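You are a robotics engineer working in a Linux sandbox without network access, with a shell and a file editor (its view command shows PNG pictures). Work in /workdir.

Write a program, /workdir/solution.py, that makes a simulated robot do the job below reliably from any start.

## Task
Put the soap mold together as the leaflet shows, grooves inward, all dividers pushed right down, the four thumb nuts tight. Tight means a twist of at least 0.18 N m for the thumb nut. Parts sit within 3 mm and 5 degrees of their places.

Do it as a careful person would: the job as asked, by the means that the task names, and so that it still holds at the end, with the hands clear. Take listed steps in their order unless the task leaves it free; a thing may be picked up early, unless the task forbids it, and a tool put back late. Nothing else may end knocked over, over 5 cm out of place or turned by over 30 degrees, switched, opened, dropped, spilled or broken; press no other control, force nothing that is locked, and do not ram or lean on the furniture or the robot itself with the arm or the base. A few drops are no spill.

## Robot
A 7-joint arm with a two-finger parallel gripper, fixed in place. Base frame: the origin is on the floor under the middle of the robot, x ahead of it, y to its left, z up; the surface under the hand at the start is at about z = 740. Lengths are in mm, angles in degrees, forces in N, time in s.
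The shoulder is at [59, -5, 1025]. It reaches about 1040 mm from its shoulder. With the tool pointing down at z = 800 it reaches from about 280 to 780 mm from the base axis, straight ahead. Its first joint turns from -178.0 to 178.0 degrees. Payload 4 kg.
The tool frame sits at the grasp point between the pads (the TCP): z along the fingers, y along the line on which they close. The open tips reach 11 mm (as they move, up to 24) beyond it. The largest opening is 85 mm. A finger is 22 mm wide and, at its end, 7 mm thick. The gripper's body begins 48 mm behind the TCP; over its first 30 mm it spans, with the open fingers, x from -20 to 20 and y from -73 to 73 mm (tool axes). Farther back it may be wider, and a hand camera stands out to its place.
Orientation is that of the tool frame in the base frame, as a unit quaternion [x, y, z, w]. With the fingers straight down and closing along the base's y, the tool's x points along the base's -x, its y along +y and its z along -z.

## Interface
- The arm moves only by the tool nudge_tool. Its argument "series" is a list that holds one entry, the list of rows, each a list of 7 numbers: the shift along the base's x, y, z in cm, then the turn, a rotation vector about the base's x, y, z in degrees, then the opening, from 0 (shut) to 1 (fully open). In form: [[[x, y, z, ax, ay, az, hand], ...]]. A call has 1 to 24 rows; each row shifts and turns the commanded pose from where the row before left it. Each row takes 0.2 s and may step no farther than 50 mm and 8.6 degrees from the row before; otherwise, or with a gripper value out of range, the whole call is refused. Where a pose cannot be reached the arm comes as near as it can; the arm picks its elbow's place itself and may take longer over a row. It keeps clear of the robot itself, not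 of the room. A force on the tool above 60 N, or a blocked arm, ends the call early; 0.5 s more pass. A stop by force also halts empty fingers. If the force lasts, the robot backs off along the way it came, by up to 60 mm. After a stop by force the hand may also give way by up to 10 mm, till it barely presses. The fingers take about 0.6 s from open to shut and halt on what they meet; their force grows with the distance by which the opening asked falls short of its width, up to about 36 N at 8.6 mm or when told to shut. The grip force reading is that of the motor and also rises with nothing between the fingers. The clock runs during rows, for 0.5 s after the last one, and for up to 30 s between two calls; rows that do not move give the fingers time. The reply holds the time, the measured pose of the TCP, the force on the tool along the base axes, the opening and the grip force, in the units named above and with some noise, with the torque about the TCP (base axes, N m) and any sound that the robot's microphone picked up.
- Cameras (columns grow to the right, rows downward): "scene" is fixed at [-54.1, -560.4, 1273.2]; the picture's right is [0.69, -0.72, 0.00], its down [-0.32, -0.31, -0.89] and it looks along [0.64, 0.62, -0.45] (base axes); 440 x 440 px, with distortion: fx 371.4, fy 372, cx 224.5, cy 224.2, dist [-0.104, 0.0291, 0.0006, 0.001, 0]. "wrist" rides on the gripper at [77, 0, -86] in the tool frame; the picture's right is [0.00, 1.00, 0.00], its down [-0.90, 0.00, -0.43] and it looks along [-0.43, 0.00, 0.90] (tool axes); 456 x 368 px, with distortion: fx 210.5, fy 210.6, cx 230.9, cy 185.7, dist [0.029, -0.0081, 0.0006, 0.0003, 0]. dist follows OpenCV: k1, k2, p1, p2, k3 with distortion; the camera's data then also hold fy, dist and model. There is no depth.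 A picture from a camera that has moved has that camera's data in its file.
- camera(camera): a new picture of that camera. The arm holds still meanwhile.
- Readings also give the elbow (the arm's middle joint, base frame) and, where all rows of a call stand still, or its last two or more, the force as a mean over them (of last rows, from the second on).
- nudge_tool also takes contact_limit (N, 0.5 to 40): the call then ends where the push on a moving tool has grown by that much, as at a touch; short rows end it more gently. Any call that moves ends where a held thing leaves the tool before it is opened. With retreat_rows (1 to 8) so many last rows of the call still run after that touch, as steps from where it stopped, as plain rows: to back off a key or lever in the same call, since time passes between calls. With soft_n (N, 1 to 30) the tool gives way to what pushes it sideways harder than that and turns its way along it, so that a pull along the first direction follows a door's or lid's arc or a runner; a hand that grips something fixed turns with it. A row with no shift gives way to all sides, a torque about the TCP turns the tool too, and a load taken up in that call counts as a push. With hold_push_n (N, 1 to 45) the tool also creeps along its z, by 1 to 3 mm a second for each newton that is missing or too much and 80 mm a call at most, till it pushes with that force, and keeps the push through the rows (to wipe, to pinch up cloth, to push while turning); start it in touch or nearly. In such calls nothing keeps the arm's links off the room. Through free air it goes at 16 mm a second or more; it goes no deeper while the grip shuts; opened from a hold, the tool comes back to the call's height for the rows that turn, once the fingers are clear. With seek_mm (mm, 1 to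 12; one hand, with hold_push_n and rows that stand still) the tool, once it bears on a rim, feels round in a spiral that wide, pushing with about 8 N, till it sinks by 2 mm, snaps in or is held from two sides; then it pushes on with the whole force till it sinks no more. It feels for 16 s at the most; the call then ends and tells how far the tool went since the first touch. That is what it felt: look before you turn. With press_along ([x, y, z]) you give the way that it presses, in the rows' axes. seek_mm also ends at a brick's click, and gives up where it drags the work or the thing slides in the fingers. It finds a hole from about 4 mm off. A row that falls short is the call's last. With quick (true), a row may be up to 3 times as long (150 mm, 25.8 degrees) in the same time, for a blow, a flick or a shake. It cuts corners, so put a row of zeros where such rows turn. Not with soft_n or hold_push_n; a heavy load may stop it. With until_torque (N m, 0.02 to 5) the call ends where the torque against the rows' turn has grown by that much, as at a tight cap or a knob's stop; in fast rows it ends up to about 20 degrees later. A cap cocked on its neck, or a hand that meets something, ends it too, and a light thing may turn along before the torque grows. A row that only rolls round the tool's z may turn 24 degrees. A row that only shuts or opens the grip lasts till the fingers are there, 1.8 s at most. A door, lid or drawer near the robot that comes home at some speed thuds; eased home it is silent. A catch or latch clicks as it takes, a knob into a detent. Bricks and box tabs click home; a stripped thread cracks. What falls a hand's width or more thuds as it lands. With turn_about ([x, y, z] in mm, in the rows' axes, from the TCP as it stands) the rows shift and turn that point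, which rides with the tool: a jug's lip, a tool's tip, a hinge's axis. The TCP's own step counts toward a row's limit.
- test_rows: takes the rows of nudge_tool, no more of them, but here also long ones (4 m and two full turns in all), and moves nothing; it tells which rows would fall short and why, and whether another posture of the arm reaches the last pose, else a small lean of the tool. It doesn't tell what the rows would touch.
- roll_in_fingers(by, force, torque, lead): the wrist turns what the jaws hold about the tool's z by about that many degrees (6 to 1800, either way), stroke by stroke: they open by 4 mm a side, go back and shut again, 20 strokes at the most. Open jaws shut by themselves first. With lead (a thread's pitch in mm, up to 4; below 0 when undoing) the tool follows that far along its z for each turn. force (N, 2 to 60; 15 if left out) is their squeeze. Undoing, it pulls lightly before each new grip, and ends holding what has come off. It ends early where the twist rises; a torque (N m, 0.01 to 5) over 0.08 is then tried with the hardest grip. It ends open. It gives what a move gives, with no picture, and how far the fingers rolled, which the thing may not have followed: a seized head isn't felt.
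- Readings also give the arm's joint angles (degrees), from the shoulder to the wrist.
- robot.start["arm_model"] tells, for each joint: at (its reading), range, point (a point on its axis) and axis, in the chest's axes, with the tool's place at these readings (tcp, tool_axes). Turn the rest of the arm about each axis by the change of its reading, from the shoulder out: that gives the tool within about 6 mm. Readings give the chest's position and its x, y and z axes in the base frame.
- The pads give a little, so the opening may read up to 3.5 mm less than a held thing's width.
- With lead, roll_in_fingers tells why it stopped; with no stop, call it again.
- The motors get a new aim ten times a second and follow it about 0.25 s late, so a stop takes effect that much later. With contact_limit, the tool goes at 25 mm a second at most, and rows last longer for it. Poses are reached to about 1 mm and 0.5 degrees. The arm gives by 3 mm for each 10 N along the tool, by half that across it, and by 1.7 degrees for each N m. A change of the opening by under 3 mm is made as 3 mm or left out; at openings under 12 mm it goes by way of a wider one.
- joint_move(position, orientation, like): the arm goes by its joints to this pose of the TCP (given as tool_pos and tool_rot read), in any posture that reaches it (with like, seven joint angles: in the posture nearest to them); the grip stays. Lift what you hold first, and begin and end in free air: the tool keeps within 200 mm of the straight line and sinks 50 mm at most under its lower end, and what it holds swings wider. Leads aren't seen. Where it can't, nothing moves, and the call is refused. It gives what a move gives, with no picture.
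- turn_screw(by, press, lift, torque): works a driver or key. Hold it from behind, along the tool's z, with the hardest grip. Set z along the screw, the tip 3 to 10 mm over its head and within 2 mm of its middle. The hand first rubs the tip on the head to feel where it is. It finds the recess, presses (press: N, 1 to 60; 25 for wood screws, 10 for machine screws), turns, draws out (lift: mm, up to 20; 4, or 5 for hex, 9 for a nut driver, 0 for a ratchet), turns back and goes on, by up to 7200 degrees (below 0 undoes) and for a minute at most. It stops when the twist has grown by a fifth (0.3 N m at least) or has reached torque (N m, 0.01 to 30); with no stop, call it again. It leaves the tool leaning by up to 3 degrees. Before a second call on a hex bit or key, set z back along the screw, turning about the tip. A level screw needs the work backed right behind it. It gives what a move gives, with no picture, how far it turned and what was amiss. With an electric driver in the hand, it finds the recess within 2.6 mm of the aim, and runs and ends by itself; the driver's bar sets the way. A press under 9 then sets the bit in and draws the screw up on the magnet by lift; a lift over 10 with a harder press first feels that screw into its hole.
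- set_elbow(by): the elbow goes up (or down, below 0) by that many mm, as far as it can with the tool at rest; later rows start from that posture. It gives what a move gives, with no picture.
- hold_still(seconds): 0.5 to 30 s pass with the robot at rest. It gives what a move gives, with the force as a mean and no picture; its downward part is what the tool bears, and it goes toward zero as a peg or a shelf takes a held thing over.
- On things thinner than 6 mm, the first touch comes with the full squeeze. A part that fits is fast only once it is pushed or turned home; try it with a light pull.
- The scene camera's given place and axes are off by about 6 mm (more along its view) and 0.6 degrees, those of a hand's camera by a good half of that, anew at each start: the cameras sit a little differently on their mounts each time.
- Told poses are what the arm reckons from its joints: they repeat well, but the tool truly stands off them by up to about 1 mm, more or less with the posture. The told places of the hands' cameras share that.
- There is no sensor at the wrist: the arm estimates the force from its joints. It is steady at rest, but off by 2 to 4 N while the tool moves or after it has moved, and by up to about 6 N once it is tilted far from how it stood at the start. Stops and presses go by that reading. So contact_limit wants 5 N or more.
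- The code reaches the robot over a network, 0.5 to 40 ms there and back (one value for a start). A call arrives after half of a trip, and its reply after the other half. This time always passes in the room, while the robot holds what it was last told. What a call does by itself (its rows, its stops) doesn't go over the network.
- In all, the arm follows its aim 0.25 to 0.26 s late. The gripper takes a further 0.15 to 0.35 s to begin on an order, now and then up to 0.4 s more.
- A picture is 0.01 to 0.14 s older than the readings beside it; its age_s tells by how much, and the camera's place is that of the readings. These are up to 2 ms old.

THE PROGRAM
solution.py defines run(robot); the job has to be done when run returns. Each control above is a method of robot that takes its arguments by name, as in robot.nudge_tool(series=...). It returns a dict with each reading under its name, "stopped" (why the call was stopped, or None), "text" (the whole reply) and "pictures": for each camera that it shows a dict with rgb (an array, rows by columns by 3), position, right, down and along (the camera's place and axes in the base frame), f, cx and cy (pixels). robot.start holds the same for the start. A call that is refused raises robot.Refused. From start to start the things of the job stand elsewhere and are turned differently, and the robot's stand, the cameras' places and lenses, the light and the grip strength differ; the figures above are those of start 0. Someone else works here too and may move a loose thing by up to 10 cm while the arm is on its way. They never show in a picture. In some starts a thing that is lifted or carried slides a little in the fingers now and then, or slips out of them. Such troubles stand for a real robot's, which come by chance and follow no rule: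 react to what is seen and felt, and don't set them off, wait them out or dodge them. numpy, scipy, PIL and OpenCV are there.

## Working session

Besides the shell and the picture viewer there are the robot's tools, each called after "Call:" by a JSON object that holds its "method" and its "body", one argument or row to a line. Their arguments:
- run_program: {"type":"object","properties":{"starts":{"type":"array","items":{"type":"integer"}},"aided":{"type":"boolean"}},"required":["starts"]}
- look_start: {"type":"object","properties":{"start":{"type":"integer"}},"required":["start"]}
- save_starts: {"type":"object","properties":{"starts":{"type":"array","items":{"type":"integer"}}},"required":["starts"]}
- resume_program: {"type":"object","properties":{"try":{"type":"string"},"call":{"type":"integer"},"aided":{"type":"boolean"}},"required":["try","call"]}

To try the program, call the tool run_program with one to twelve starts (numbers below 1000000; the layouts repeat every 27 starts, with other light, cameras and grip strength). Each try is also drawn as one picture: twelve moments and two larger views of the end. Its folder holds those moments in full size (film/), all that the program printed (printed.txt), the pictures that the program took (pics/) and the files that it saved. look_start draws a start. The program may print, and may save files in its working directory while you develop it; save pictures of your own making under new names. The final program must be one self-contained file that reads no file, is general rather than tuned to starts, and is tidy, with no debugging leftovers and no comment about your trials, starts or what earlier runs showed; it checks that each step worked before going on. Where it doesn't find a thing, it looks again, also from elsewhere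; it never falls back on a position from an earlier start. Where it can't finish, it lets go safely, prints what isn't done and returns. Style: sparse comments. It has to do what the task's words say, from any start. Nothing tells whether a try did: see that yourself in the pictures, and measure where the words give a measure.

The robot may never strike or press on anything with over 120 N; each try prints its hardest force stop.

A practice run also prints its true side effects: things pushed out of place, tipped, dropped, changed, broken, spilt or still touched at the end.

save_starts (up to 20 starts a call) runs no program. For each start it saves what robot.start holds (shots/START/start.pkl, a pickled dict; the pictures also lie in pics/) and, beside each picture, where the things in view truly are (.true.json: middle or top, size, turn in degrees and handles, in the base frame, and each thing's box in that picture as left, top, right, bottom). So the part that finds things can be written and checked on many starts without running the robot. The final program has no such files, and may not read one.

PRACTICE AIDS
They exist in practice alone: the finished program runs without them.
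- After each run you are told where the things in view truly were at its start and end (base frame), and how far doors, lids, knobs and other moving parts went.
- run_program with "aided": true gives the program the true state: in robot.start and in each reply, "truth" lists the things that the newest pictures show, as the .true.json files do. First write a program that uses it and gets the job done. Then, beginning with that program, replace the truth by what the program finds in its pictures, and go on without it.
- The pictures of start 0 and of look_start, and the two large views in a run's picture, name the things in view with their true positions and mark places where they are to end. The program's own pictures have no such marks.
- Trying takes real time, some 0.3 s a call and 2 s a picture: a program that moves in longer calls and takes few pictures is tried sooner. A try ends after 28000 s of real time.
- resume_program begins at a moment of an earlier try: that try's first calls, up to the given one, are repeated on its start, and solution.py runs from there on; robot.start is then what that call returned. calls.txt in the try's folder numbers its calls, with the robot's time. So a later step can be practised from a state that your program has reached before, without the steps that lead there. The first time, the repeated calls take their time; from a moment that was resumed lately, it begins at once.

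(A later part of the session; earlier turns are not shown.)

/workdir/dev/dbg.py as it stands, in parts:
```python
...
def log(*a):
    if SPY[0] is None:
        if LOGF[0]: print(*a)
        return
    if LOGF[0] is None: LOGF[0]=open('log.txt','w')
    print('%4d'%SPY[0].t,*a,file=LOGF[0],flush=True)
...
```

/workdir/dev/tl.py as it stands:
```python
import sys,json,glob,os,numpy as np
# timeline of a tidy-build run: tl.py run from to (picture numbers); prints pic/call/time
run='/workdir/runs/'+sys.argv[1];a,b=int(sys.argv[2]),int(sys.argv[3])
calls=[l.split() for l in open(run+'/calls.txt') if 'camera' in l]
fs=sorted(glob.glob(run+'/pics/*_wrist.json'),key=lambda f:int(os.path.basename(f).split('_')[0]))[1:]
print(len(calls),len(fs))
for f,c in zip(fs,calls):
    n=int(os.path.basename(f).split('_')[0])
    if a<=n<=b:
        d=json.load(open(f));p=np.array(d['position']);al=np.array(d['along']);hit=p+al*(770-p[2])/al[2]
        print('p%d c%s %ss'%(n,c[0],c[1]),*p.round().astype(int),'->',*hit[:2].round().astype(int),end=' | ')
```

```bash
cd /workdir && sed -n 294,570p src/50_job.py
```

```text
        moved = untwist(inv(self.base.T) @ mold.T)
        log('  stayed', describe(mold), 'moved', moved)  #DBG
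        return mold.support > least and norm(moved[:2]) < 3.5 and abs(moved[5]) < 1

    def mold_lies(self, view):
        """Whether the mold is seen to lie flat on the board."""
        molds = [merged([self.base] + self.placed) for _ in range(2)]
        for mold, reaches in zip(molds, ((4, 2.5, 1.5), (12, 9, 6, 4, 2.5, 1.5))):
            fit([view], [mold], (8, 8, 15, 5, 5, 2), self.loose, reaches, FIXED)
        mold = max(molds, key=lambda p: p.support)
        log('  lies', describe(mold))  #DBG
        return mold.support > 0.48 and (tilt_of(mold.T) < 2 or mold.T[2, 3] < BOARD_Z + 3)

    def inspect(self, part):
        """Measures a loose part from close by; it may have been moved."""
        self.loose.remove(part)
        shape, scene = part.shape, self.scene_for(part.shape)
        for height in (215, 215, 290, 245):
            eye_z = max(middle(part)[2], 770) + height
            along, across = (turn(Z * yaw_of(part.T)) * (0.15 * shape.length, 35, 0)).T[:2]
            if shape is NUT:
                along, across = X * 15, Y * 50
            points = [middle(part) + s * (along + across) for s in (-1, 1)]
            views = [self.look_at(p, eye_z) for p in sorted(points, key=lambda p: norm(p - self.arm.aimed[:3, 3]))]
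            near = refine(part, views, scene, self.floor)
            props = self.obstacles() if fallen(part) else ()
            trust = near.support * poise(near, props)
            log('  near', describe(near), poise(near, props))  #DBG
            if trust < 0.75:
                others = find(shape, views, self.table_area(middle(part), 140), scene, self.floor, 1, props)
                near = others[0] if others and others[0].support > trust + 0.05 else near
            if shape is not NUT and 0.3 < near.support < 0.9:
                near = slid(near, views, scene)
                log('  slid', describe(near))  #DBG
            if credible(near, scene):
                settled, part = norm(middle(near) - middle(part)) < 40 and height < 250, near
                if settled and part.support * poise(part, props) > 0.52:
                    self.loose.append(part)
                    self.level(part, views)
                    return part, views
        raise Trouble(f'the {shape.name} is not where it was')

    def rested(self, batten, views, aside):
        """A batten fitted as it would rest on what is under it, if it lay about this much farther to its side."""
        sole = np.array(list(product(np.linspace(-101, 101, 35), np.linspace(-16, 16, 17), [0])))
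        scene, views = [p for p in self.scene if p is not batten], [copy(v) for v in views]
        for shift, reaches in ((aside / 2, (6, 4, 2.5)), (0, (4, 2.5)), (0, (2.5, 1.5, 1.5))):
            T = flat(*middle(batten)[:2], 0, yaw_of(batten.T)) @ flat(0, shift, 0)
            floor = self.floor(apply(T, sole + Y * aside / 2)[:, :2])
            pitch, roll, z = linprog(Z, -(sole + Z), -floor, bounds=(None, None)).x
            batten = Part(BATTEN, T @ pose(Z * z, turn(np.degrees([roll, -pitch, 0]))))
            batten.slack = (4, 4, 0.3, 0.5, 0.2, 2)
            fit(views, [batten], batten.slack, scene, reaches)
        return batten

    def level(self, part, views):
        """Measures a part that stands squarely on the board or the table, or a batten at rest, with that known."""
        floor = self.floor(middle(part)[:2])
        if part.shape is BATTEN:
            rested = max((self.rested(part, views, aside) for aside in (0, -5, 5, -10, 10)), key=lambda p: p.support)
            log('  rested', describe(rested))  #DBG
            if rested.support > max(0.68, part.support - 0.1):
                part.T, part.slack = rested.T, rested.slack
        elif tilt_of(part.T) < (8 if part.shape is NUT else 2) and abs(part.T[2, 3] - floor) < 3.5:
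            part.T = flat(*middle(part)[:2], floor, yaw_of(part.T))
            part.slack = (4, 4, 0.3, 0.05, 0.05, 2 * (part.shape is not NUT))
        if part.shape.notches and not fallen(part) and facing(part, views, self.scene) < 0:
            part.T = part.T @ HALF_TURN
        fit(views, [part], part.slack, self.scene, (2.5, 1.5, 1.5))
        log('  level', describe(part), part.slack[2])  #DBG

    # ------------------------------------------------------------ picking and laying down

    def has_room(self, hand):
        """Whether the hand and the wrist stay over the table."""
        ends = apply(inv(self.board), apply(hand, [(0, 0, 0), (0, 0, -WRIST_TO_TCP)]))
        return (ends[:, 0] - (35, 55)).min() > TABLE_AREA[0] and (ends[:, :2] < TABLE_AREA[2:]).all()

    def plan_grasp(self, part, grasps, goals=()):
        """The best of these grasps that is clear and also serves at one of the goals, and that goal."""
        options = []
        for G, goal in product(grasps, goals or [None]):
            ends = [part.T @ G.hand] + ([goal @ G.squared] if goals else [])
            if (all(reachable(shifted(T, Z * z)) for T, top in zip(ends, (45, 90)) for z in (0, top))
                    and self.has_room(ends[0])):
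                strain = sum(0.1 * abs(lean_and_roll(T)[1]) + max(0, norm(wrist_of(T)) - 705) for T in ends)
                options.append((G.cost + strain + self.whim(), G, goal))
        others, studs = self.obstacles(part), [Part(POSTS, self.base.T)]
        for _, G, goal in sorted(options, key=lambda o: o[0]):
            hand, span = part.T @ G.hand, span_of(part.shape, G.squared)
            if goals and (clearance(goal @ G.squared, span + 12, studs) < 4 if goal[2, 2] > 0.5
                          else clearance(goal @ G.squared, span + 12, others) < 2):
                continue
            for opening in G.opening + np.array([16, 9]):
                way = [(hand, o) for o in np.linspace(opening, span, 3)]
                if fallen(part) or abs(hand[2, 1]) > 0.1:
                    out = way_out(part, hand)
                    way += [(shifted(hand, 22 * out), opening)]
                    way += [(shifted(hand, 45 * out + Z * z), max(opening, 50)) for z in (0, 40)]
                if all(clearance(T, o, others) > 0.7 for T, o in way):
                    return G._replace(opening=opening), goal
        return None, None

    def rack_places(self, shape):
        return [self.homes[shape], self.homes[shape] @ HALF_TURN] if shape in self.homes else []

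    def perches(self, part):
        """Poses flat across the near side's top from which a part can be taken by its faces."""
        studs = apply(self.base.T, [(x, y, BASE_H + WALL_H + 2) for x, y in STUDS])
        homes = self.rack_places(part.shape)
        for x, yaw in product((80, 40, 0), (60, -60, 90, -90)):
            place = self.base.T @ flat(np.copysign(x, yaw), -STUD_Y, BASE_H + WALL_H, yaw)
            perch = Part(part.shape, place @ laid_flat(part))
            if gap(studs, perch).min() > 11 and self.plan_grasp(perch, face_grasps(perch), homes)[0]:
                yield perch.T

    def plan_nut_grasp(self, nut):
        """A grasp from which the nut can be turned upright, or halfway there."""
        axis, options = nut.T[:3, 2], []
        ways = range(-90, 91, 15) if abs(axis[2]) > 0.99 else heading(axis) + np.array([0, 180])
        for way, lean in product(ways, NUT_LEANS):
            cost = min(unrest(inv(aim((0, 0, 0), way, lean)) @ nut.T, then) for then in NUT_LEANS) + 0.8 * abs(lean)
            for opening, depth in product((42, 37), (9, 6, 4.5, 3, 1.5)):
                T = nut_grasp(nut, way, lean, depth)
                if reachable(T) and reachable(shifted(T, Z * 45)) and self.has_room(T):
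                    fit_cost = 0.1 * abs(wrap(way)) + 3 * abs(depth - 6 - abs(lean) / 15) - opening
                    options.append((cost + fit_cost + self.whim() / 3, T, opening))
        others = self.obstacles(nut)
        for room, (_, T, opening) in product((1.7, 0.7), sorted(options, key=lambda o: o[0])):
            if clearance(T, opening, others) > room:
                along = unit(np.cross(axis, T[:3, 1]))
                nut.T = pose(nut.T[:3, 3], np.c_[along, np.cross(axis, along), axis])
                nut.slack = nut.slack if axis[2] > 0.99 else (2, 2, 2, 2, 2, 0)
                return Grasp(inv(nut.T) @ T, inv(nut.T) @ T, opening, 0)
        return None

    def pick(self, part, views, G):
        arm, shape = self.arm, part.shape
        out, span = way_out(part, part.T @ G.hand), span_of(shape, G.squared)
        by_edges, exact = abs(G.squared[2, 1]) > 0.5, np.allclose(G.hand, G.squared) and not fallen(part)
        arm.asked = max(G.opening, 50)
        self.go(shifted(part.T @ G.hand, 45 * out))
        view, again = self.look(), Part(shape, part.T)
        fit([view], [again], (2, 2, 0.5, 0.2, 0.2, 0.5), [p for p in self.scene if p is not part], (4, 2.5, 1.5), FIXED)
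        log('  above', describe(again))  #DBG
        if again.support < min(0.5, 0.6 * part.support) and not fallen(part):
            raise Trouble(f'the {shape.name} is not where it was')
        fit(views + [view], [part], part.slack, self.scene, (3, 2, 1.5))
        part.T = arm.T @ inv(view.hand) @ part.T
        log('  found', describe(part))  #DBG
        arm.grip(G.opening)
        goal = part.T @ G.hand
        blocked = arm.move(shifted(goal, 36 * out), goal, step=12, contact_limit=12)
        if not blocked:
            if by_edges and arm.slide(-6 * out, step=3, contact_limit=6):
                arm.slide(1.5 * out)
            arm.grip(0)
        rep(arm, '  gripped', goal)  #DBG
        if blocked or not span - 4.2 < arm.opening < (span + 2.2 if exact else G.opening - 5):
            arm.grip(G.opening)
            arm.move(shifted(goal, 45 * out), step=15)
            raise Trouble(f'the fingers did not get hold of the {shape.name}')
        self.loose.remove(part)
        self.held, self.origin, self.full_grip, self.span = part, part.T, inv(G.squared), span
        if shape.name in RACK_SLOTS and not fallen(part) and part.T[2, 3] < BOARD_Z + 4:
            self.homes[shape] = flat(*part.T[:2, 3], BOARD_Z, yaw_of(part.T))
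        # the pads square the part and set it in the middle; only in their plane is it as it was seen
        self.grip = twist(untwist(inv(arm.T) @ goal) * (1, 0, 1, 0, 1, 0)) @ self.full_grip
        arm.slide(Z * 45, step=15)
        self.check_held()
        if abs(arm.T[2, 1]) > 0.1 and shape not in (BATTEN, NUT) and not by_edges:
            self.go(raised(flat(*part.T[:2, 3], TRAVEL_Z, yaw_of(part.T)) @ G.squared, 0))

    def check_held(self):
        if self.held and self.arm.opening < max(1.5, self.span - 5):
            raise Dropped('a part slipped out of the fingers')

    def release(self, rise=50):
        arm, part = self.arm, self.held
        arm.slide(Z * max(0.0, arm.T[2, 3] - arm.aimed[2, 3] - 1))
        part.T, self.held = arm.T @ self.grip, None
        arm.grip(arm.opening + 12)
        arm.move(raised(arm.aimed, arm.aimed[2, 3] + rise), step=20)
        return part

    def free_places(self, shape, near, others):
        """Poses on the board with room for this shape and the fingers, the best first."""
        deep = int(170 - max(30, 0.4 * shape.length))
        spots = apply(self.board, [(x, y, 0) for x in range(-410, 411, 10)
                                   for y in range(-deep, min(deep, 100) + 1, 10)])
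        spine = np.linspace(-0.5, 0.5, 9)[:, None] * (shape.length - shape.width) * self.board[:3, 1] + Z * 8
        room = np.min([gap(spots[:, None] + spine, p).min(1) + 10 * (p.shape is RACKS)
                       for p in others if p.shape is not BOARD], axis=0) - shape.width / 2
        cost = np.linalg.norm(spots - near, axis=1) + 40 * np.maximum(0, 35 - room)
        return [flat(*spots[i], yaw_of(self.board) + 90) for i in np.argsort(cost) if room[i] > 12]

    def lay_down(self, place, slot=None):
        """Lowers the held part on to a place, or feels it into a rack's slot."""
        arm, shape = self.arm, self.held.shape
        self.go(shifted(place, Z * headroom(shape)) @ inv(self.grip))
        if not (slot and self.feel_in(slot, place, 0)):
            arm.slide(-Z * (self.height_over(place) + 6), step=5, contact_limit=7)
        rep(arm, '  laid down', place @ inv(self.grip))  #DBG
        part = self.release(headroom(shape) + 6)
        part.T = place
        self.loose.append(part)

    def handiest(self, places):
        """Of these poses for the held part, the one that suits the wrist best."""
        return min(places, key=lambda T: (not reachable(T @ inv(self.grip)), abs(lean_and_roll(T @ inv(self.grip))[1])))

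    def put_back(self, near=None, keep_clear=()):
        """Frees the hand: the held part goes back to its rack, or on to a free place."""
        shape, near = self.held.shape, self.origin[:3, 3] if near is None else near
        if shape is not NUT and abs(self.grip[1, 2]) > 0.5:
            return self.lay_down(self.origin)
        if shape in self.homes:
            self.straighten()
            return self.lay_down(self.handiest(self.rack_places(shape)), Seat(shape, (0, 0, 0), None, [RAIL_H], 64))
        turns, others = [pose(), HALF_TURN], self.obstacles() + list(keep_clear)
        if shape is NUT:
            hand = aim((0, 0, 0), 0, min(NUT_LEANS, key=lambda lean: unrest(self.grip, lean)))
            nut = hand @ self.grip
            lowest = min(apply(nut, NUT.points)[:, 2].min(),
                         apply(hand, [(x, 0, tip_length(NUT.width)) for x in (-11, 11)])[:, 2].min() - 1)
            nut = shifted(nut, -np.r_[apply(nut, Z * NUT_H / 2)[:2], lowest])
            turns = [flat(0, 0, 0, way) @ nut for way in (0, 40, -40)]
            log('  lay nut', tilt_of(nut), tilt_of(hand))  #DBG
        for place in self.free_places(shape, near, others):
            for T in (place @ R for R in turns):
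                hand = T @ inv(self.grip)
                if (all(reachable(shifted(hand, Z * z), 705) for z in (0, 110))
                        and clearance(shifted(hand, Z * 4), shape.width + 12, others) > 3):
                    return self.lay_down(T)
        self.lay_down(self.origin)

    def graspable(self, part):
        if part.shape is NUT:
            return bool(self.plan_nut_grasp(part))
        grasps = list(top_grasps(part.shape)) if part.shape is BATTEN or not fallen(part) else list(edge_grasps(part))
        return bool(self.plan_grasp(part, grasps if part.shape is BATTEN else [*grasps, *face_grasps(part)])[0])

    def mold_hand(self):
        """The hand around the near side, between the dividers."""
        hands = [self.seats[0].part.T @ grasp(SIDE, CROSS_X / 2, side, 0, 22) for side in (0, 180)]
        return min(hands, key=lambda T: abs(lean_and_roll(T)[1]))

    def way_apart(self, part):
        """A short shift of the mold, in its own frame, that leaves room to grasp a board beside it; may be None."""
        start, fixed = self.base.T, [Part(RACKS, self.board)] + [p for p in self.loose if p.shape is not NUT]
        if (part.shape is NUT or not self.seats[0].part or self.floor(middle(part)[:2]) > BOARD_Z
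                or clearance(self.mold_hand(), SIDE.width + 18, [part]) < 2):
            return None
        for length, way in product((25, 45, 65), (-Y, -X, X)):
            self.shift_mold(start @ pose(length * way))
            rim = apply(self.base.T, BASE.points)
            free = (apply(inv(self.board), rim)[:, 1].min() > -185 and all(gap(rim, p).min() > 3 for p in fixed)
                    and self.graspable(part))
            self.shift_mold(start)
            if free:
                return length * way
        return None

    def plan_push(self, part):
        """The shut hand behind the part, and a shift that makes the part graspable, or else freer and nearer."""
        others, start, options = self.obstacles(part), part.T, []
        for angle, aside in product(range(0, 360, 45 if part.shape is NUT else 90), (0, 0.35, -0.35)):
            if aside and (angle % 180 == 0 or part.shape is NUT):
                continue
            frame = flat(*middle(part)[:2], 0, yaw_of(start) + angle) @ flat(0, aside * part.shape.length, 0)
            points = apply(inv(frame) @ start, part.shape.points)
            points = points[np.abs(points[:, 1]) < 25]
            rear = points[points[:, 0] < points[:, 0].min() + 3]
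            tip = apply(frame, (rear[:, 0].min() - 16, 0, rear[:, 2].min() + 2))
            cost = 150 * abs(aside) + 120 * sum(norm(tip - earlier) < 12 for earlier in self.pushes)
            tips = [aim(tip, yaw_of(frame) + side, lean) for lean in (0, 20, 35) for side in (0, 90, 180, 270)]
            hands = [shifted(T, Z * FINGER_HALF_WIDTH * abs(T[2, 0])) @ flat(0, 0, -tip_length(0)) for T in tips]
```

```bash
cd /workdir && sed -n 570,840p src/50_job.py
```

```text
            hands = [shifted(T, Z * FINGER_HALF_WIDTH * abs(T[2, 0])) @ flat(0, 0, -tip_length(0)) for T in tips]
            for length in (15, 30, 50, 75, 100) + ((140, 190, 250) if angle % 180 == 0 else ()):
                way = frame[:3, 0] * (length + 15)
                hands = [T for T in hands if self.has_room(shifted(T, way))
                         and all(reachable(shifted(T, by)) and clearance(shifted(T, by + 3 * Z), 0, others) > 1.5
                                 for by in (0 * Z, 45 * Z, way / 2, way))]
                moved = Part(part.shape, shifted(start, frame[:3, 0] * length))
                overhangs = apply(inv(self.board), core(moved))[:, 1].min() < -180
                if not hands or overhangs or any(overlap(moved, p) for p in others):
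                    break
                part.T = moved.T
                done, part.T = self.graspable(part), start
                room = min(gap(core(moved), p).min() for p in others if p.shape not in (BOARD, RACKS))
                far = max(0, norm(middle(moved)[:2]) - 600)
                rest = 0.4 * length if done else 350 + far - 2 * min(room, 50) - 0.2 * length
                options.append((cost + rest + self.whim(), tip, hands[0], way))
                if done:
                    break
        if not options:
            raise Trouble(f'the {part.shape.name} lies where the fingers cannot get at it')
        return min(options, key=lambda o: o[0])[1:]

    def push(self, part):
        arm, (tip, T, way) = self.arm, self.plan_push(part)
        self.pushes.append(tip)
        arm.asked = 0.0
        self.go(shifted(T, Z * 45))
        log('  PUSH', describe(part), way, untwist(T))  #DBG
        if arm.move(shifted(T, -Z * 6), step=5, contact_limit=6):
            arm.slide(Z * 1.2)
        start, ahead = arm.T, unit(way)
        for rise in (0, 3, 3):
            arm.slide(rise * (Z - ahead))
            if not arm.slide(ahead * (min(norm(way), 155) - (arm.T - start)[:3, 3] @ ahead), step=5, contact_limit=15):
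                break
        moved = norm((arm.T - start)[:2, 3])
        rep(arm, '  pushed %.0f' % moved, T)  #DBG
        part.T = shifted(part.T, ahead * max(0, moved - 6))
        arm.slide(-4 * ahead)
        arm.slide(Z * 50, step=15)
        self.check_mold()

    def ready(self, part, views, near=None, keep_clear=()):
        """Brings a part that cannot be taken as it lies one step nearer to standing freely."""
        shape, place = part.shape, None
        if shape is NUT:
            G = self.plan_nut_grasp(part)
        elif shape is BATTEN:
            G = self.plan_grasp(part, aslant_grasps())[0] or self.plan_grasp(part, top_grasps(shape))[0]
        else:
            G = None if fallen(part) else self.plan_grasp(part, top_grasps(shape, SKEWS), self.rack_places(shape))[0]
            G = G or self.plan_grasp(part, face_grasps(part), self.rack_places(shape))[0]
        if not G and fallen(part) and shape is not BATTEN:
            places = (list(islice(self.perches(part), 3)) if self.seats[0].part else
                      [T @ laid_flat(part) for T in self.free_places(shape, middle(part), self.obstacles(part))[:60:4]])
            G, place = self.plan_grasp(part, edge_grasps(part), places) if places else (None, None)
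        log('  READY', describe(part), G and (untwist(G.hand), G.opening, G.cost), place is not None)  #DBG
        if not G:
            way = self.way_apart(part)
            return self.push(part) if way is None else self.drag_mold(way)
        self.pick(part, views, G)
        if place is None:
            self.put_back(near, keep_clear)
        else:
            self.lay_down(place)

    def pull_needed(self):
        """How far the mold has to come toward the robot for the hand to stand upright over every stud."""
        for pull in range(0, 250, 2):
            studs = apply(self.base.T, [(x, y - pull, STUD_TOP + 40) for x, y in STUDS])
            if (all(norm(wrist_of(aim(p))) < (724 if pull == 0 else 719) for p in studs)
                    and apply(inv(self.board), studs)[:, 1].max() < (145 if pull == 0 else 130)):
                return pull
        raise Trouble('the mold stands out of reach')

    def bring_near(self):
        pull = self.pull_needed()
        if pull:
            self.drag_mold(-Y * pull)

    def drag_mold(self, way):
        """Clears nuts out of the way and drags the mold by its near side; the way is given in the mold's frame."""
        arm, swept = self.arm, Part(BASE, self.base.T @ pose(way))
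        log('DRAG', way)  #DBG
        for _ in range(8):
            nuts = [p for p in self.loose if p.shape is NUT and gap(middle(p), swept) < NUT_R + 14]
            if not nuts:
                break
            self.ready(*self.inspect(nuts[0]), None, [swept])
        self.check_mold()
        T, arm.asked = self.mold_hand(), SIDE.width + 18
        self.go(shifted(T, Z * 40))
        if arm.move(T, step=12, contact_limit=12):
            raise Trouble('the fingers met something beside the near side')
        arm.grip(0)
        start = arm.T
        arm.slide(self.base.T[:3, :3] @ (way + 5 * unit(way)), step=6)
        rep(arm, '  pulled', arm.aimed)  #DBG
        self.shift_mold(shifted(self.base.T, (arm.T - start)[:3, 3] * [1, 1, 0]))
        arm.move(arm.T)
        arm.grip(SIDE.width + 18)
        arm.slide(Z * 50, step=20)
        self.check_mold()

    # ------------------------------------------------------------ seating

    def aim_of(self, seat, like):
        """The seat's pose, taken from the parts that it engages, and turned the way of `like`."""
        T = self.base.T @ seat.T
        holders = {END: (SIDE, [(s * END_X, 5, 0) for s in (-1, 1)]),
                   LONG: (END, [(s * LONG_Y, 1.5, 0) for s in (-1, 1)]),
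                   CROSS: (LONG, [(s * CROSS_X, 0, 0) for s in (-1, 0, 1)])}
        if seat.shape in holders:
            shape, marks = holders[seat.shape]
            a, b = (min(apply(p.T, np.add(marks, Z * 0.8 * WALL_H)), key=lambda w: norm(w - T[:3, 3]))
                    for p in self.placed if p.shape is shape)
            skew = wrap(2 * (heading(b - a) - yaw_of(T))) / 2
            T = flat(*(a + b)[:2] / 2, T[2, 3], yaw_of(T) + skew * (0.3 if seat.shape is CROSS else 1))
        if seat.shape is SIDE:
            T = T @ flat(0, -0.3, 0)
        if seat.shape is NUT:
            return flat(*T[:3, 3], heading(T[:3, 3] - SHOULDER))
        return T if T[:3, 0] @ like[:3, 0] > 0 else T @ HALF_TURN

    def rest_of(self, seat, goal):
        return shifted(goal, (self.base.T @ seat.T)[:3, :3] @ seat.rest)

    def hover(self, seat, like):
        """Brings the held part over its rest and checks that the mold is there; gives the seat's pose."""
        for least in (0.52, 0.4, 0.4, 0.3):
            goal = self.aim_of(seat, like)
            if not reachable(shifted(goal, Z * (seat.rims[0] + 5)) @ inv(self.grip), 732):
                raise Trouble('the mold has been moved out of reach')
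            T = shifted(self.rest_of(seat, goal), Z * headroom(seat.shape)) @ inv(self.grip)
            self.go(raised(T, 0), max(TRAVEL_Z, T[2, 3]))
            view = self.look_with_part()
            log('   true', truth_of(TRUE_NAME[seat.shape], self.held.T[:3, 3]), 'mine', middle(self.held))  #DBG
            if self.mold_stayed(view, least):
                return goal
            self.check_mold()
        raise Trouble('the mold keeps moving')

    def look_with_part(self):
        """Takes a picture, and corrects the grip if it shows a side or batten clearly elsewhere in the fingers."""
        view = self.look()
        if self.held.shape not in (SIDE, BATTEN):
            return view
        pinch, tries, view.carried = self.pinch(), [], []
        for angle, along in product((0, -6, 6, -12, 12), (0, -8, 8, -16, 16)):
            tries.append(Part(self.held.shape, self.held.T @ pose(pinch, turn(Y * angle)) @ pose(along * X - pinch)))
            fit([view], tries[-1:], (6, 0.3, 3, 0.3, 4, 0.3), (), (7, 4, 2.5, 1.5), FIXED)
            if tries[0].support > 0.65:
                break
        best = max(tries, key=lambda p: p.support * min(1, p.seen / (tries[0].seen + 1)))
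        off, view.carried = untwist(inv(self.held.T) @ best.T), [best]
        log('   in hand %.2f %.2f' % (tries[0].support, best.support), off)  #DBG
        if best.support > 0.7 and (abs(off[0]) > 2.5 or abs(off[4]) > 5):
            self.grip = self.grip @ twist(off * (1, 0, 1, 0, 1, 0))
            log('   MISGRIP')  #DBG
        return view

    def pinch(self):
        """The middle of the pads' hold, in the held part's frame."""
        shape, hand = self.held.shape, inv(self.grip)
        z = shape.height - min(16, shape.height / 2)
        return hand[:3, 3] + hand[:3, 2] * (z - hand[2, 3]) / hand[2, 2]

    def pivot(self, angle):
        """Takes into account that the held part has turned between the pads."""
        self.grip = self.grip @ pose(self.pinch(), turn(Y * angle)) @ pose(-self.pinch())

    def settle(self, rest):
        """Presses the held part level on a rest, which tells how it sits in the fingers; mends a slid grip."""
        arm, shape = self.arm, self.held.shape
        for _ in range(3):
            T = rest @ inv(self.grip)
            arm.move(shifted(T, Z * min(arm.aimed[2, 3] - T[2, 3], headroom(shape) - 5)))
            touched = arm.move(shifted(T, -Z * 10), step=5, contact_limit=10)
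            self.check_held()
            if not touched:
                return False
            arm.slide(-Z * 6, step=3)
            x = untwist(inv(arm.T @ self.grip) @ rest)
            self.pivot(x[4])
            self.grip = self.grip @ flat(0, 0, rest[2, 3] - (arm.T @ self.grip)[2, 3])
            slid = (inv(self.grip) - inv(self.full_grip))[2, 3]
            log('   settle', x, 'slid %.1f' % slid, 'F', arm.force)  #DBG
            arm.move(shifted(arm.T, -Z * 0.5))
            if -3.5 < slid < min(10, shape.height / 3):
                arm.slide(Z * 5)
                return True
            arm.grip(max(shape.width + 6, 12.5))
            arm.slide(-Z * (slid - 1), step=5, contact_limit=8)
            arm.grip(0)
            self.grip = self.grip @ flat(0, 0, rest[2, 3] - (arm.T @ self.grip)[2, 3])
            log('   REGRIP', arm.opening)  #DBG
            self.check_held()
            arm.slide(Z * 5)
        return False

    def straighten(self):
        """Levels the held part lengthwise on the near side's top."""
        rest = self.handiest([self.base.T @ flat(0, -STUD_Y, BASE_H + WALL_H, yaw) for yaw in (0, 180)])
        self.go(shifted(rest, Z * headroom(self.held.shape)) @ inv(self.grip))
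        return self.settle(rest)

    def lags(self, tip):
        """How much higher than commanded the held part's two tips are."""
        tips = apply(self.grip, [(tip, 0, 0), (-tip, 0, 0)])
        return (apply(self.arm.T, tips) - apply(self.arm.aimed, tips))[:, 2]

    def height_over(self, goal):
        return (self.arm.T @ self.grip)[2, 3] - goal[2, 3]

    def feel_in(self, seat, goal, first, shove=0.0):
        """Feels one tip after the other past each rim and pushes the part home; tells whether it went.

        Once the first tip is in its groove it is drawn against the bottom, by shove more than should be needed.
        """
        arm, tip = self.arm, seat.tip
        along, across, heights = 0.0, np.zeros(2), np.full(2, seat.rims[0] + 4.0)

        def hand(dx=0.0, dy=0.0):
            sway = across + dy
            slope = np.degrees(np.array([0, heights[1] - heights[0], sway[0] - sway[1]]) / (2 * tip))
            return goal @ pose((along + dx, sway.mean(), heights.mean()), turn(slope)) @ inv(self.grip)

        def passes(i, rim, path):
            swing = [(0, 0)] * 3 + (GROOVE_SWING if seat.lead else HOLE_SWING) + [(0, 0)] * 2
            descent = np.r_[2, 2, np.linspace(-1.2, -3.3, len(swing) - 2)]
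            for moves in (zip(descent, swing), [(-min(6.0, rim - 1), (0, 0))]):
                for height, (dx, dy) in moves:
                    heights[i] = rim + height
                    path.append(hand(dx, dy if seat.lead else dy * np.eye(2)[i]))
                arm.follow(path)
                path, lag = [], self.lags(tip)[i]
                log('    feel', rim, i, height, np.array([along, across[i]]), 'lag', self.lags(tip), 'F', arm.force)  #DBG
                if lag > 1.6:
                    lever_arm, yielded = (1 - 2 * i) * tip - self.pinch()[0], max(0.0, -height - lag - 0.6)
                    self.pivot(-np.degrees(0.7 * yielded * lever_arm / max(abs(lever_arm), tip) ** 2))
                    return False
            return True

        def sinks(rim, rock):
            if rock:
                heights[:] = self.height_over(goal) - 2.5
                arm.follow([hand(0, rock * np.sin(a) * np.array([1, -1])) for a in np.arange(17) * np.pi / 4])
            for depth in (9, 12):
                heights[:] = max(rim - depth, 1)
                arm.follow([hand()])
            log('    step %.1f' % heights[0], 'rock', rock, 'lag', self.lags(tip), 'F', arm.force)  #DBG
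            return self.lags(tip).max() < 2.6

        arm.move(shifted(arm.aimed, Z * max(0.0, hand()[2, 3] - arm.aimed[2, 3])), hand(), step=15)
        for rim in seat.rims:
            heights[:] = rim + 2.5
            if arm.move(hand(), step=5, contact_limit=10):
                return False
            for i in (first, 1 - first):
                away = 2 * i - 1
                centre = (along + away * (seat.lead if i == first else 2 * seat.lead + shove), across[i])
                for back, aside in GROOVE_FEELERS if seat.lead else HOLE_FEELERS[:None if rim == seat.rims[0] else 13]:
                    heights[i] = rim + 2
                    lifted = hand()
                    along, across[i] = centre[0] + back * away, centre[1] + aside
                    if passes(i, rim, [lifted]):
                        break
                else:
                    return False
            along -= (seat.lead + shove / 2) * away
            if not any(sinks(rim, rock) for rock in ((0, 3.5) if rim > seat.rims[-1] else (0,))):
```

```bash
cd /workdir && ls runs | tail -12; python3 dev/tl.py 042_start57 300 520 | cut -c1-200 | head -150
```

```text
041_start575
041_start576
041_start577
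041_start591
042_start51
042_start57
042_start578
042_start579
042_start580
042_start581
042_start582
042_start583
230 230
p301 c265 463.3s 544 206 994 -> 542 206 | p303 c267 465.1s 597 276 993 -> 594 275 | p305 c269 467.7s 529 204 1065 -> 528 204 | p307 c271 468.9s 583 272 1065 -> 580 271 | p309 c273 471.2s 537 205 1024 
```

```bash
cd /workdir && python3 dev/tl.py 042_start583 330 470 | cut -c1-200 | head -90
```

```text
145 145
p332 c294 503.0s 723 177 977 -> 727 77 | p354 c315 533.1s 588 37 997 -> 586 37 | p356 c317 535.1s 584 152 998 -> 582 153 | p358 c319 539.8s 657 -100 984 -> 655 -100 | p361 c321 541.8s 589 -168 985 -> 
```

```bash
cd /workdir && head -5 runs/042_start57/log.txt; awk '{t=$1+0} t>=285 && t<=520' runs/042_start57/log.txt | cut -c1-190 | head -130
```

```text
   9       view 1 call 2
   9     cand base [658.3 131.5 738.1] yaw -91.59 rp [ 0.2 -0.3] sup 0.84/374 | true d [  3.2  -0.3 -10.9] yaw -92 tilt 0
   9     cand base [658.7 159.3 739.1] yaw -91.38 rp [-0.4  0.5] sup 0.50/363 | true d [ 4.  26.9 -9.9] yaw -92 tilt 0
   9     cand base [657.   92.  739.1] yaw -91.57 rp [-0.3 -0.1] sup 0.48/374 | true d [  2.2 -39.9  -9.9] yaw -92 tilt 0
  11       view 2 call 4
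 287     feel 51.0 1 -3.3 [0. 0.] lag [-0.61 -0.31] F [-0.8  0.3 -1.9]
 288     feel 51.0 1 -6.0 [0. 0.] lag [-0.27  0.46] F [ 1.8  1.3 -1.3]
 289     step 39.0 rock 0 lag [-0.87 -0.14] F [-0.4  0.1 -2.5]
 294     sink (0, 0) level 0.1 lag [3.59 4.69] F [-1.6 -1.   4.8]
 295     press level 0.0 lag [9.91 9.89] F [-5.3 -2.2 14.1]
 303       view 35 call 159
 305       view 36 call 161
 305     cand mold [611.9 133.5 749.1] yaw -91.13 rp [0.1 0.1] sup 0.78/1333 | true d [-0.1  0.5  0.1] yaw -91 tilt 0 6.23
 305   track mold [611.9 133.5 749.1] yaw -91.13 rp [0.1 0.1] sup 0.78/1333 | true d [-0.1  0.5  0.1] yaw -91 tilt 0 moved [-0.11  0.95  0.03  0.07  0.08  0.26]
 305    base base [611.5 133.6 749.1] yaw -91.34 rp [0. 0.] sup 0.71/417 | true d [-0.5  0.6  0.1] yaw -91 tilt 0
 305    high -0.5/0.93 -0.2/0.96
 305    facing 0.12
 305 === seat 2 end call 161 [9.8, 22.5, -0.1, 121.2, 12.3, 11.5, -17.0]
 309       view 37 call 163
 313       view 38 call 165
 313   near end [629.5 442.7 748.8] yaw 178.26 rp [-0.3  0.1] sup 0.91/336 | true d [ 0.5 -0.4  0.3] yaw 178 tilt 0 1.0
 313    facing 0.20
 313   level end [629.5 442.6 748.9] yaw 178.25 rp [-0.  0.] sup 0.92/320 | true d [ 0.5 -0.4  0.4] yaw 178 tilt 0 0.3
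 313   plan [  1.5   -0.    37.51  15.69  -0.   179.32] 26.0
 316       view 39 call 167
 316   above end [629.2 442.5 749.3] yaw 178.30 rp [-0.  0.] sup 0.96/89 | true d [ 0.2 -0.5  0.8] yaw 178 tilt 0
 316   found end [629.2 442.5 749.2] yaw 178.27 rp [-0.  0.] sup 0.93/408 | true d [ 0.2 -0.5  0.7] yaw 178 tilt 0
 321   gripped [627.8  442.9  786.86] err [0.09 0.38 0.17] [-0.25 -0.08  0.33] F [-1.3, 0.3, 1.1] [-0.16, -0.11, 0.02] w 9.9 34.9 
 326       view 40 call 173
 326    true {'name': 'mold end', 'centre': [614.0, 236.0, 878.0], 'size': [173.0, 10.0, 45.0], 'yaw': 179.0, 'tilt': 0, 'foot_top_z': [856.0, 901.0]} mine [614.26 235.71 878.68]
 326   stayed mold [611.6 132.8 749.1] yaw -91.03 rp [ 0. -0.] sup 0.82/227 | true d [-0.4 -0.2  0.1] yaw -91 tilt 0 moved [ 0.8   0.14 -0.01  0.04 -0.01  0.32]
 330    settle [ 1.19  0.14 -0.18  0.01 -0.23  0.02] slid 0.4 F [ 1.4 -0.5  8.8]
 336     feel 45.0 1 -3.3 [2. 0.] lag [ 0.6 -0.2] F [-1.1  0.9  0. ]
 337     feel 45.0 1 -6.0 [2. 0.] lag [ 0.36 -0.16] F [ 0.1  0.4 -0.3]
 340     feel 45.0 0 -3.3 [-2.  0.] lag [-0.09 -0.51] F [-1.2  0.3  0.6]
 341     feel 45.0 0 -6.0 [-2.  0.] lag [ 0.42 -0.63] F [ 1.2 -1.1 -0.1]
 342     step 33.0 rock 0 lag [ 0.12 -0.93] F [ 0.7  0.1 -0.3]
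 346     sink (0, 0) level 3.6 lag [0. 0.] F [ 0.6 -0.3  2.6]
 349     sink (0, 0.6) level 3.6 lag [0. 0.] F [-0.9 -0.3  0.2]
 352     sink (0, -0.6) level 3.6 lag [0. 0.] F [1.2 0.1 0. ]
 354     sink (0.7, 0) level 3.7 lag [0. 0.] F [-1.  -0.3  0.9]
 354    FAILED {'name': 'mold end', 'centre': [614.0, 236.0, 878.0], 'size': [173.0, 10.0, 45.0], 'yaw': 179.0, 'tilt': 0, 'foot_top_z': [856.0, 901.0]} mine [614.26 235.71 878.68]
 357       view 41 call 196
 357   lies mold [611.7 132.8 749.1] yaw -91.56 rp [-0.1  0.1] sup 0.88/182 | true d [-0.2 -0.3  0.1] yaw -91 tilt 0
 359       view 42 call 198
 360       view 43 call 200
 360     cand mold [613.1 133.8 749. ] yaw -91.53 rp [-0.   0.1] sup 0.76/1598 | true d [1.1 0.7 0. ] yaw -91 tilt 0 6.11
 360   track mold [613.1 133.8 749. ] yaw -91.53 rp [-0.   0.1] sup 0.76/1598 | true d [1.1 0.7 0. ] yaw -91 tilt 0 moved [-0.2   1.64 -0.05 -0.03  0.07 -0.19]
 360    base base [612.9 133.6 748.9] yaw -91.49 rp [ 0. -0.] sup 0.86/527 | true d [ 0.9  0.6 -0.1] yaw -91 tilt 0
 360    high 0.8/0.90 0.2/0.91
 369    settle [-0.05 -0.73 -3.96 -0.35 -0.07  0.  ] slid 4.3 F [ 0.3 -0.3 13.1]
 375       view 44 call 208
 375    true {'name': 'mold end', 'centre': [615.0, 236.0, 879.0], 'size': [173.0, 10.0, 45.0], 'yaw': 178.0, 'tilt': 0, 'foot_top_z': [856.0, 901.0]} mine [615.32 236.21 878.44]
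 375   stayed mold [612.3 133.  748.9] yaw -91.56 rp [-0.  0.] sup 0.79/308 | true d [ 0.3  0.  -0.1] yaw -91 tilt 0 moved [ 0.55 -0.61 -0.   -0.01  0.   -0.07]
 380     feel 45.0 0 -3.3 [-2.  0.] lag [ 0.57 -0.2 ] F [ 3.4  0.9 -0.4]
 381     feel 45.0 0 -6.0 [-2.  0.] lag [-0.11 -0.09] F [ 2.8 -0.1  0. ]
 384     feel 45.0 1 -3.3 [3. 0.] lag [0.96 3.3 ] F [ 2.  -1.3  5.1]
 386     feel 45.0 1 -3.3 [3.8 0.5] lag [0.95 2.91] F [0.6 0.  5.6]
 389     feel 45.0 1 -3.3 [ 3.8 -0.5] lag [1.22 2.83] F [1.5 0.8 4. ]
 391     feel 45.0 1 -3.3 [4.8 0. ] lag [1.18 2.45] F [ 1.4 -0.2  3.9]
 394     feel 45.0 1 -3.3 [4. 2.] lag [-0.13  2.2 ] F [-0.8 -2.4  5.1]
 396     feel 45.0 1 -3.3 [ 4. -2.] lag [1.08 2.35] F [0.6 1.7 4.2]
 399     feel 45.0 1 -3.3 [5.8 0.5] lag [1.05 2.8 ] F [ 3.2 -0.6  4.8]
 402     feel 45.0 1 -3.3 [ 5.2 -2. ] lag [0.55 2.3 ] F [1.6 1.8 3.9]
 404     feel 45.0 1 -3.3 [5.2 2. ] lag [1.18 2.46] F [ 1.  -0.5  4.7]
 407     feel 45.0 1 -3.3 [2. 0.] lag [0.28 2.58] F [-1.  -0.7  3.6]
 409     feel 45.0 1 -3.3 [6.8 0. ] lag [-0.03  2.09] F [3.7 0.2 0.2]
 409    FAILED {'name': 'mold end', 'centre': [615.0, 236.0, 879.0], 'size': [173.0, 10.0, 45.0], 'yaw': 178.0, 'tilt': 0, 'foot_top_z': [856.0, 901.0]} mine [615.32 236.21 878.44]
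 411       view 45 call 225
 411   lies mold [606.8 132.6 755.3] yaw -89.59 rp [0.2 4.7] sup 0.75/251 | true d [-1.3 -6.   6.2] yaw -90 tilt 0
 411    HOOKED
 416       view 46 call 228
 416   lies mold [607.1 133.  752.5] yaw -89.76 rp [-0.1  2.9] sup 0.78/245 | true d [-0.8 -4.3  3.4] yaw -90 tilt 0
 416    HOOKED
 421       view 47 call 231
 421   lies mold [606.7 131.8 757.6] yaw -89.37 rp [0.4 6.5] sup 0.70/252 | true d [-1.5 -8.2  8.3] yaw -90 tilt 0
 421    HOOKED
 428       view 48 call 237
 430       view 49 call 239
 430     cand mold [608.4 134.9 749. ] yaw -89.96 rp [-0.   0.1] sup 0.68/1579 | true d [ 0.5 -0.2  0. ] yaw -90 tilt 0 5.60
 430   track mold [608.4 134.9 749. ] yaw -89.96 rp [-0.   0.1] sup 0.68/1579 | true d [ 0.5 -0.2  0. ] yaw -90 tilt 0 moved [-1.25 -4.54  0.09 -0.03  0.12  1.53]
 430    base base [608.2 135.  749.1] yaw -90.02 rp [-0.  0.] sup 0.82/423 | true d [ 0.2 -0.   0.1] yaw -90 tilt 0
 430    high -0.0/0.93 -0.2/0.81 0.6/0.36
 434    LAG [ 0.16 -5.16 -9.97 -0.53  0.37 -0.11]
 439   PRESS [660.16 250.24 812.1 ] 37.47
 445   PRESS [556.36 250.28 812.1 ] -15.43
 445    facing -0.02
 448       view 50 call 251
 451       view 51 call 253
 451    facing -0.06
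 451 RETRY the end has its grooves outward 
 451 === seat 2 end call 253 [2.3, 24.2, -0.9, 122.7, 6.3, 8.2, -7.6]
 455       view 52 call 257
 457       view 53 call 259
 457     cand mold [608.6 134.8 749.1] yaw -89.98 rp [-0.   0.1] sup 0.74/1243 | true d [ 0.7 -0.3  0.1] yaw -90 tilt 0 5.84
 457   track mold [608.6 134.8 749.1] yaw -89.98 rp [-0.   0.1] sup 0.74/1243 | true d [ 0.7 -0.3  0.1] yaw -90 tilt 0 moved [ 0.16  0.41  0.02 -0.05  0.13  0.04]
 457    base base [608.3 134.9 749.1] yaw -90.09 rp [-0.  0.] sup 0.79/425 | true d [ 0.3 -0.1  0.1] yaw -90 tilt 0
 457    high -0.3/0.93 -0.2/0.84
 459       view 54 call 261
 460       view 55 call 263
 460   near end [609.5 250.3 764.4] yaw 0.07 rp [ 0.3 -1.6] sup 0.40/227 | true d [ -1.1 -18.8  -8.1] yaw 180 tilt 90 1.0
 460     cand end [717.7 171.  748. ] yaw -90.05 rp [0.  0.2] sup 1.00/40 | true d [107.7 -98.1 -24.5] yaw 180 tilt 90
 460     cand end [717.7 199.  748. ] yaw 89.99 rp [ 0.  -0.2] sup 1.00/37 | true d [107.7 -70.1 -24.5] yaw 180 tilt 90
 460     cand end [622.4 294.6 746.7] yaw 0.31 rp [-1.3  0. ] sup 0.29/261 | true d [ 12.4  26.1 -25.8] yaw 180 tilt 90
 460     cand end [717.6 144.8 748. ] yaw -90.00 rp [0.  0.3] sup 1.00/34 | true d [ 107.6 -124.3  -24.5] yaw 180 tilt 90
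 460     cand end [717.5 116.9 748. ] yaw -90.01 rp [0.  0.2] sup 1.00/27 | true d [ 107.5 -152.2  -24.5] yaw 180 tilt 90
 460   slid end [609.5 250.3 764.4] yaw 0.07 rp [ 0.3 -1.6] sup 0.40/227 | true d [ -1.1 -18.8  -8.1] yaw 180 tilt 90
 463       view 56 call 265
 465       view 57 call 267
 465   near end [609.2 250.6 764.1] yaw 0.17 rp [ 0.7 -1.8] sup 0.44/224 | true d [ -1.5 -18.7  -8.4] yaw 180 tilt 90 1.0
 465     cand end [717.5 171.1 747.9] yaw -90.02 rp [0.  0.2] sup 1.00/40 | true d [107.5 -98.  -24.6] yaw 180 tilt 90
 465     cand end [717.5 200.  748. ] yaw -90.26 rp [-0.  -0.2] sup 0.89/50 | true d [107.5 -69.  -24.5] yaw 180 tilt 90
 465     cand end [623.9 297.1 743.1] yaw 0.40 rp [-0.6 -1.2] sup 0.30/258 | true d [ 13.5  28.3 -29.4] yaw 180 tilt 90
 465     cand end [717.4 143.  747.9] yaw -90.31 rp [ 0.  -0.2] sup 1.00/33 | true d [ 107.4 -125.9  -24.6] yaw 180 tilt 90
 465     cand end [717.3 110.9 747.9] yaw -90.33 rp [ 0.  -0.2] sup 1.00/26 | true d [ 107.3 -158.   -24.6] yaw 180 tilt 90
 465   slid end [609.2 250.6 764.1] yaw 0.17 rp [ 0.7 -1.8] sup 0.44/224 | true d [ -1.5 -18.7  -8.4] yaw 180 tilt 90
 467       view 58 call 269
 468       view 59 call 271
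 468   near end [608.  250.1 768.2] yaw -179.87 rp [0.7 1.9] sup 0.57/219 | true d [ -2.7 -18.7  -4.3] yaw 180 tilt 90 1.0
 468     cand end [715.6 143.3 747.6] yaw -90.19 rp [ 0.1 -0.2] sup 0.98/42 | true d [ 105.6 -125.7  -24.9] yaw 180 tilt 90
 468     cand end [717.  233.7 746.8] yaw 88.22 rp [-0.3  0.3] sup 0.31/97 | true d [106.9 -35.1 -25.7] yaw 180 tilt 90
 468   slid end [608.  250.1 768.2] yaw -179.87 rp [0.7 1.9] sup 0.57/219 | true d [ -2.7 -18.7  -4.3] yaw 180 tilt 90
 471       view 60 call 273
 472       view 61 call 275
 472   near end [606.7 249.7 768.6] yaw -0.01 rp [-0.5 -0.3] sup 0.56/225 | true d [ -3.4 -19.1  -3.9] yaw 180 tilt 90 1.0
 472     cand end [620.5 293.  748.9] yaw -0.21 rp [-0.4  0.4] sup 0.32/215 | true d [ 10.6  24.1 -23.6] yaw 180 tilt 90
 472     cand end [716.7 171.4 747.6] yaw -90.23 rp [ 0.1 -0.2] sup 1.00/41 | true d [106.7 -97.6 -24.9] yaw 180 tilt 90
 472     cand end [716.6 121.3 747.6] yaw -90.21 rp [ 0.1 -0.2] sup 1.00/36 | true d [ 106.6 -147.6  -24.9] yaw 180 tilt 90
 472     cand end [716.1 224.  749.4] yaw 88.24 rp [ 0.3 -0.9] sup 0.36/74 | true d [106.2 -45.3 -23.1] yaw 180 tilt 90
 472   slid end [606.7 249.7 768.6] yaw -0.01 rp [-0.5 -0.3] sup 0.56/225 | true d [ -3.4 -19.1  -3.9] yaw 180 tilt 90
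 472    facing 0.01
 472   level end [606.3 249.9 767.2] yaw -0.06 rp [0. 0.] sup 0.57/295 | true d [ -3.7 -19.1  -5.3] yaw 180 tilt 90 0.3
 472   plan [ 0.    0.   35.95  0.    0.    0.  ] 26.0
 476       view 62 call 277
 476   above end [606.5 250.2 767.1] yaw 0.29 rp [0. 0.] sup 0.61/90 | true d [ -3.5 -18.8  -5.4] yaw 180 tilt 90
```

```bash
cd /workdir && cat > dev/fails.py <<'EOF'
import sys,glob,re
from collections import Counter
tot=Counter();fail=Counter()
for pre in sys.argv[1:]:
  for d in sorted(glob.glob(f'runs/{pre}_start*')):
    try: L=open(d+'/log.txt').read().splitlines()
    except: continue
    seat=None;buf=[]
    for l in L:
        m=re.search(r'=== seat (\d+) (\w+)',l)
        if m: seat=m.group(2); tot[seat]+=1; buf=[]
        if 'stayed' in l: buf=[]
        if re.search(r' (feel|step|sink|press|settle|thread) ',l): buf.append(l)
        if 'FAILED' in l:
            last=buf[-1] if buf else ''
            kind='sink' if ' sink ' in last or ' press ' in last else 'step' if ' step ' in last else 'feel' if ' feel ' in last else 'settle'
            fail[seat,kind]+=1
            lv=[re.search(r'level (\S+)',b).group(1) for b in buf if 'level' in b]
            nxt=[x for x in L[L.index(l):L.index(l)+25] if 'settle' in x][:1]
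            sl=re.search(r'slid (\S+)',nxt[0]).group(1) if nxt else None
            s0=[re.search(r'slid (\S+)',b).group(1) for b in buf if 'slid' in b]
            print(d[5:],l.split()[0],seat,kind,'n',len(buf),lv[:6],'slid',s0,'->',sl)
print(tot);print(fail)
EOF
python3 dev/fails.py 031 037 038 041 042
```

```text
031_start35 446 end feel n 17 [] slid ['-5.5', '0.0'] -> 19.6
031_start35 567 long feel n 20 [] slid ['-1.0'] -> -1.6
031_start35 669 long feel n 15 [] slid ['-0.5'] -> -0.8
031_start41 114 side step n 15 [] slid ['-0.5'] -> None
031_start41 268 end step n 18 [] slid ['0.4'] -> -2.1
037_start506 1477 batten feel n 22 [] slid ['0.4'] -> None
037_start506 1642 batten feel n 20 [] slid ['-2.5'] -> None
037_start506 1838 batten feel n 29 [] slid ['-0.6'] -> None
037_start508 185 side sink n 16 ['2.9', '2.8', '3.1', '3.1', '3.3'] slid ['-1.0'] -> 2.1
037_start508 529 long feel n 14 [] slid ['-0.7'] -> -0.6
037_start508 858 cross sink n 19 ['22.4', '21.9', '22.1', '22.0', '22.1', '22.1'] slid ['-0.5'] -> -0.2
037_start508 922 cross sink n 18 ['21.7', '21.6', '21.7', '21.7', '21.8', '21.9'] slid [] -> -0.3
037_start508 986 cross sink n 18 ['25.1', '24.9', '24.9', '25.0', '24.7', '24.9'] slid [] -> 2.8
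037_start508 1050 cross sink n 18 ['21.7', '21.7', '21.8', '21.7', '21.6', '21.5'] slid [] -> 2.5
037_start522 305 end settle n 0 [] slid [] -> -4.4
038_start556 531 long sink n 25 ['22.3', '22.2', '22.6', '22.0'] slid ['6.1'] -> 12.1
042_start51 409 end feel n 14 [] slid ['-1.0'] -> -2.2
042_start57 354 end sink n 10 ['3.6', '3.6', '3.6', '3.7'] slid ['0.4'] -> 4.3
042_start57 409 end feel n 13 [] slid [] -> None
042_start578 378 end sink n 10 ['5.1', '4.9', '4.8', '4.8'] slid ['-1.3'] -> 3.1
042_start579 432 long feel n 15 [] slid ['-1.1'] -> -1.1
042_start581 693 batten sink n 32 ['2.3', '2.2', '2.3', '2.2', '2.3', '2.2'] slid ['0.7'] -> 0.1
042_start583 428 end feel n 15 [] slid ['-0.2'] -> -0.4
Counter({'nut': 244, 'cross': 140, 'end': 102, 'batten': 97, 'long': 91, 'side': 86})
Counter({('end', 'feel'): 4, ('long', 'feel'): 4, ('cross', 'sink'): 4, ('batten', 'feel'): 3, ('end', 'sink'): 2, ('side', 'step'): 1, ('end', 'step'): 1, ('side', 'sink'): 1, ('end', 'settle'): 1, ('long', 'sink'): 1, ('batten', 'sink'): 1})
```

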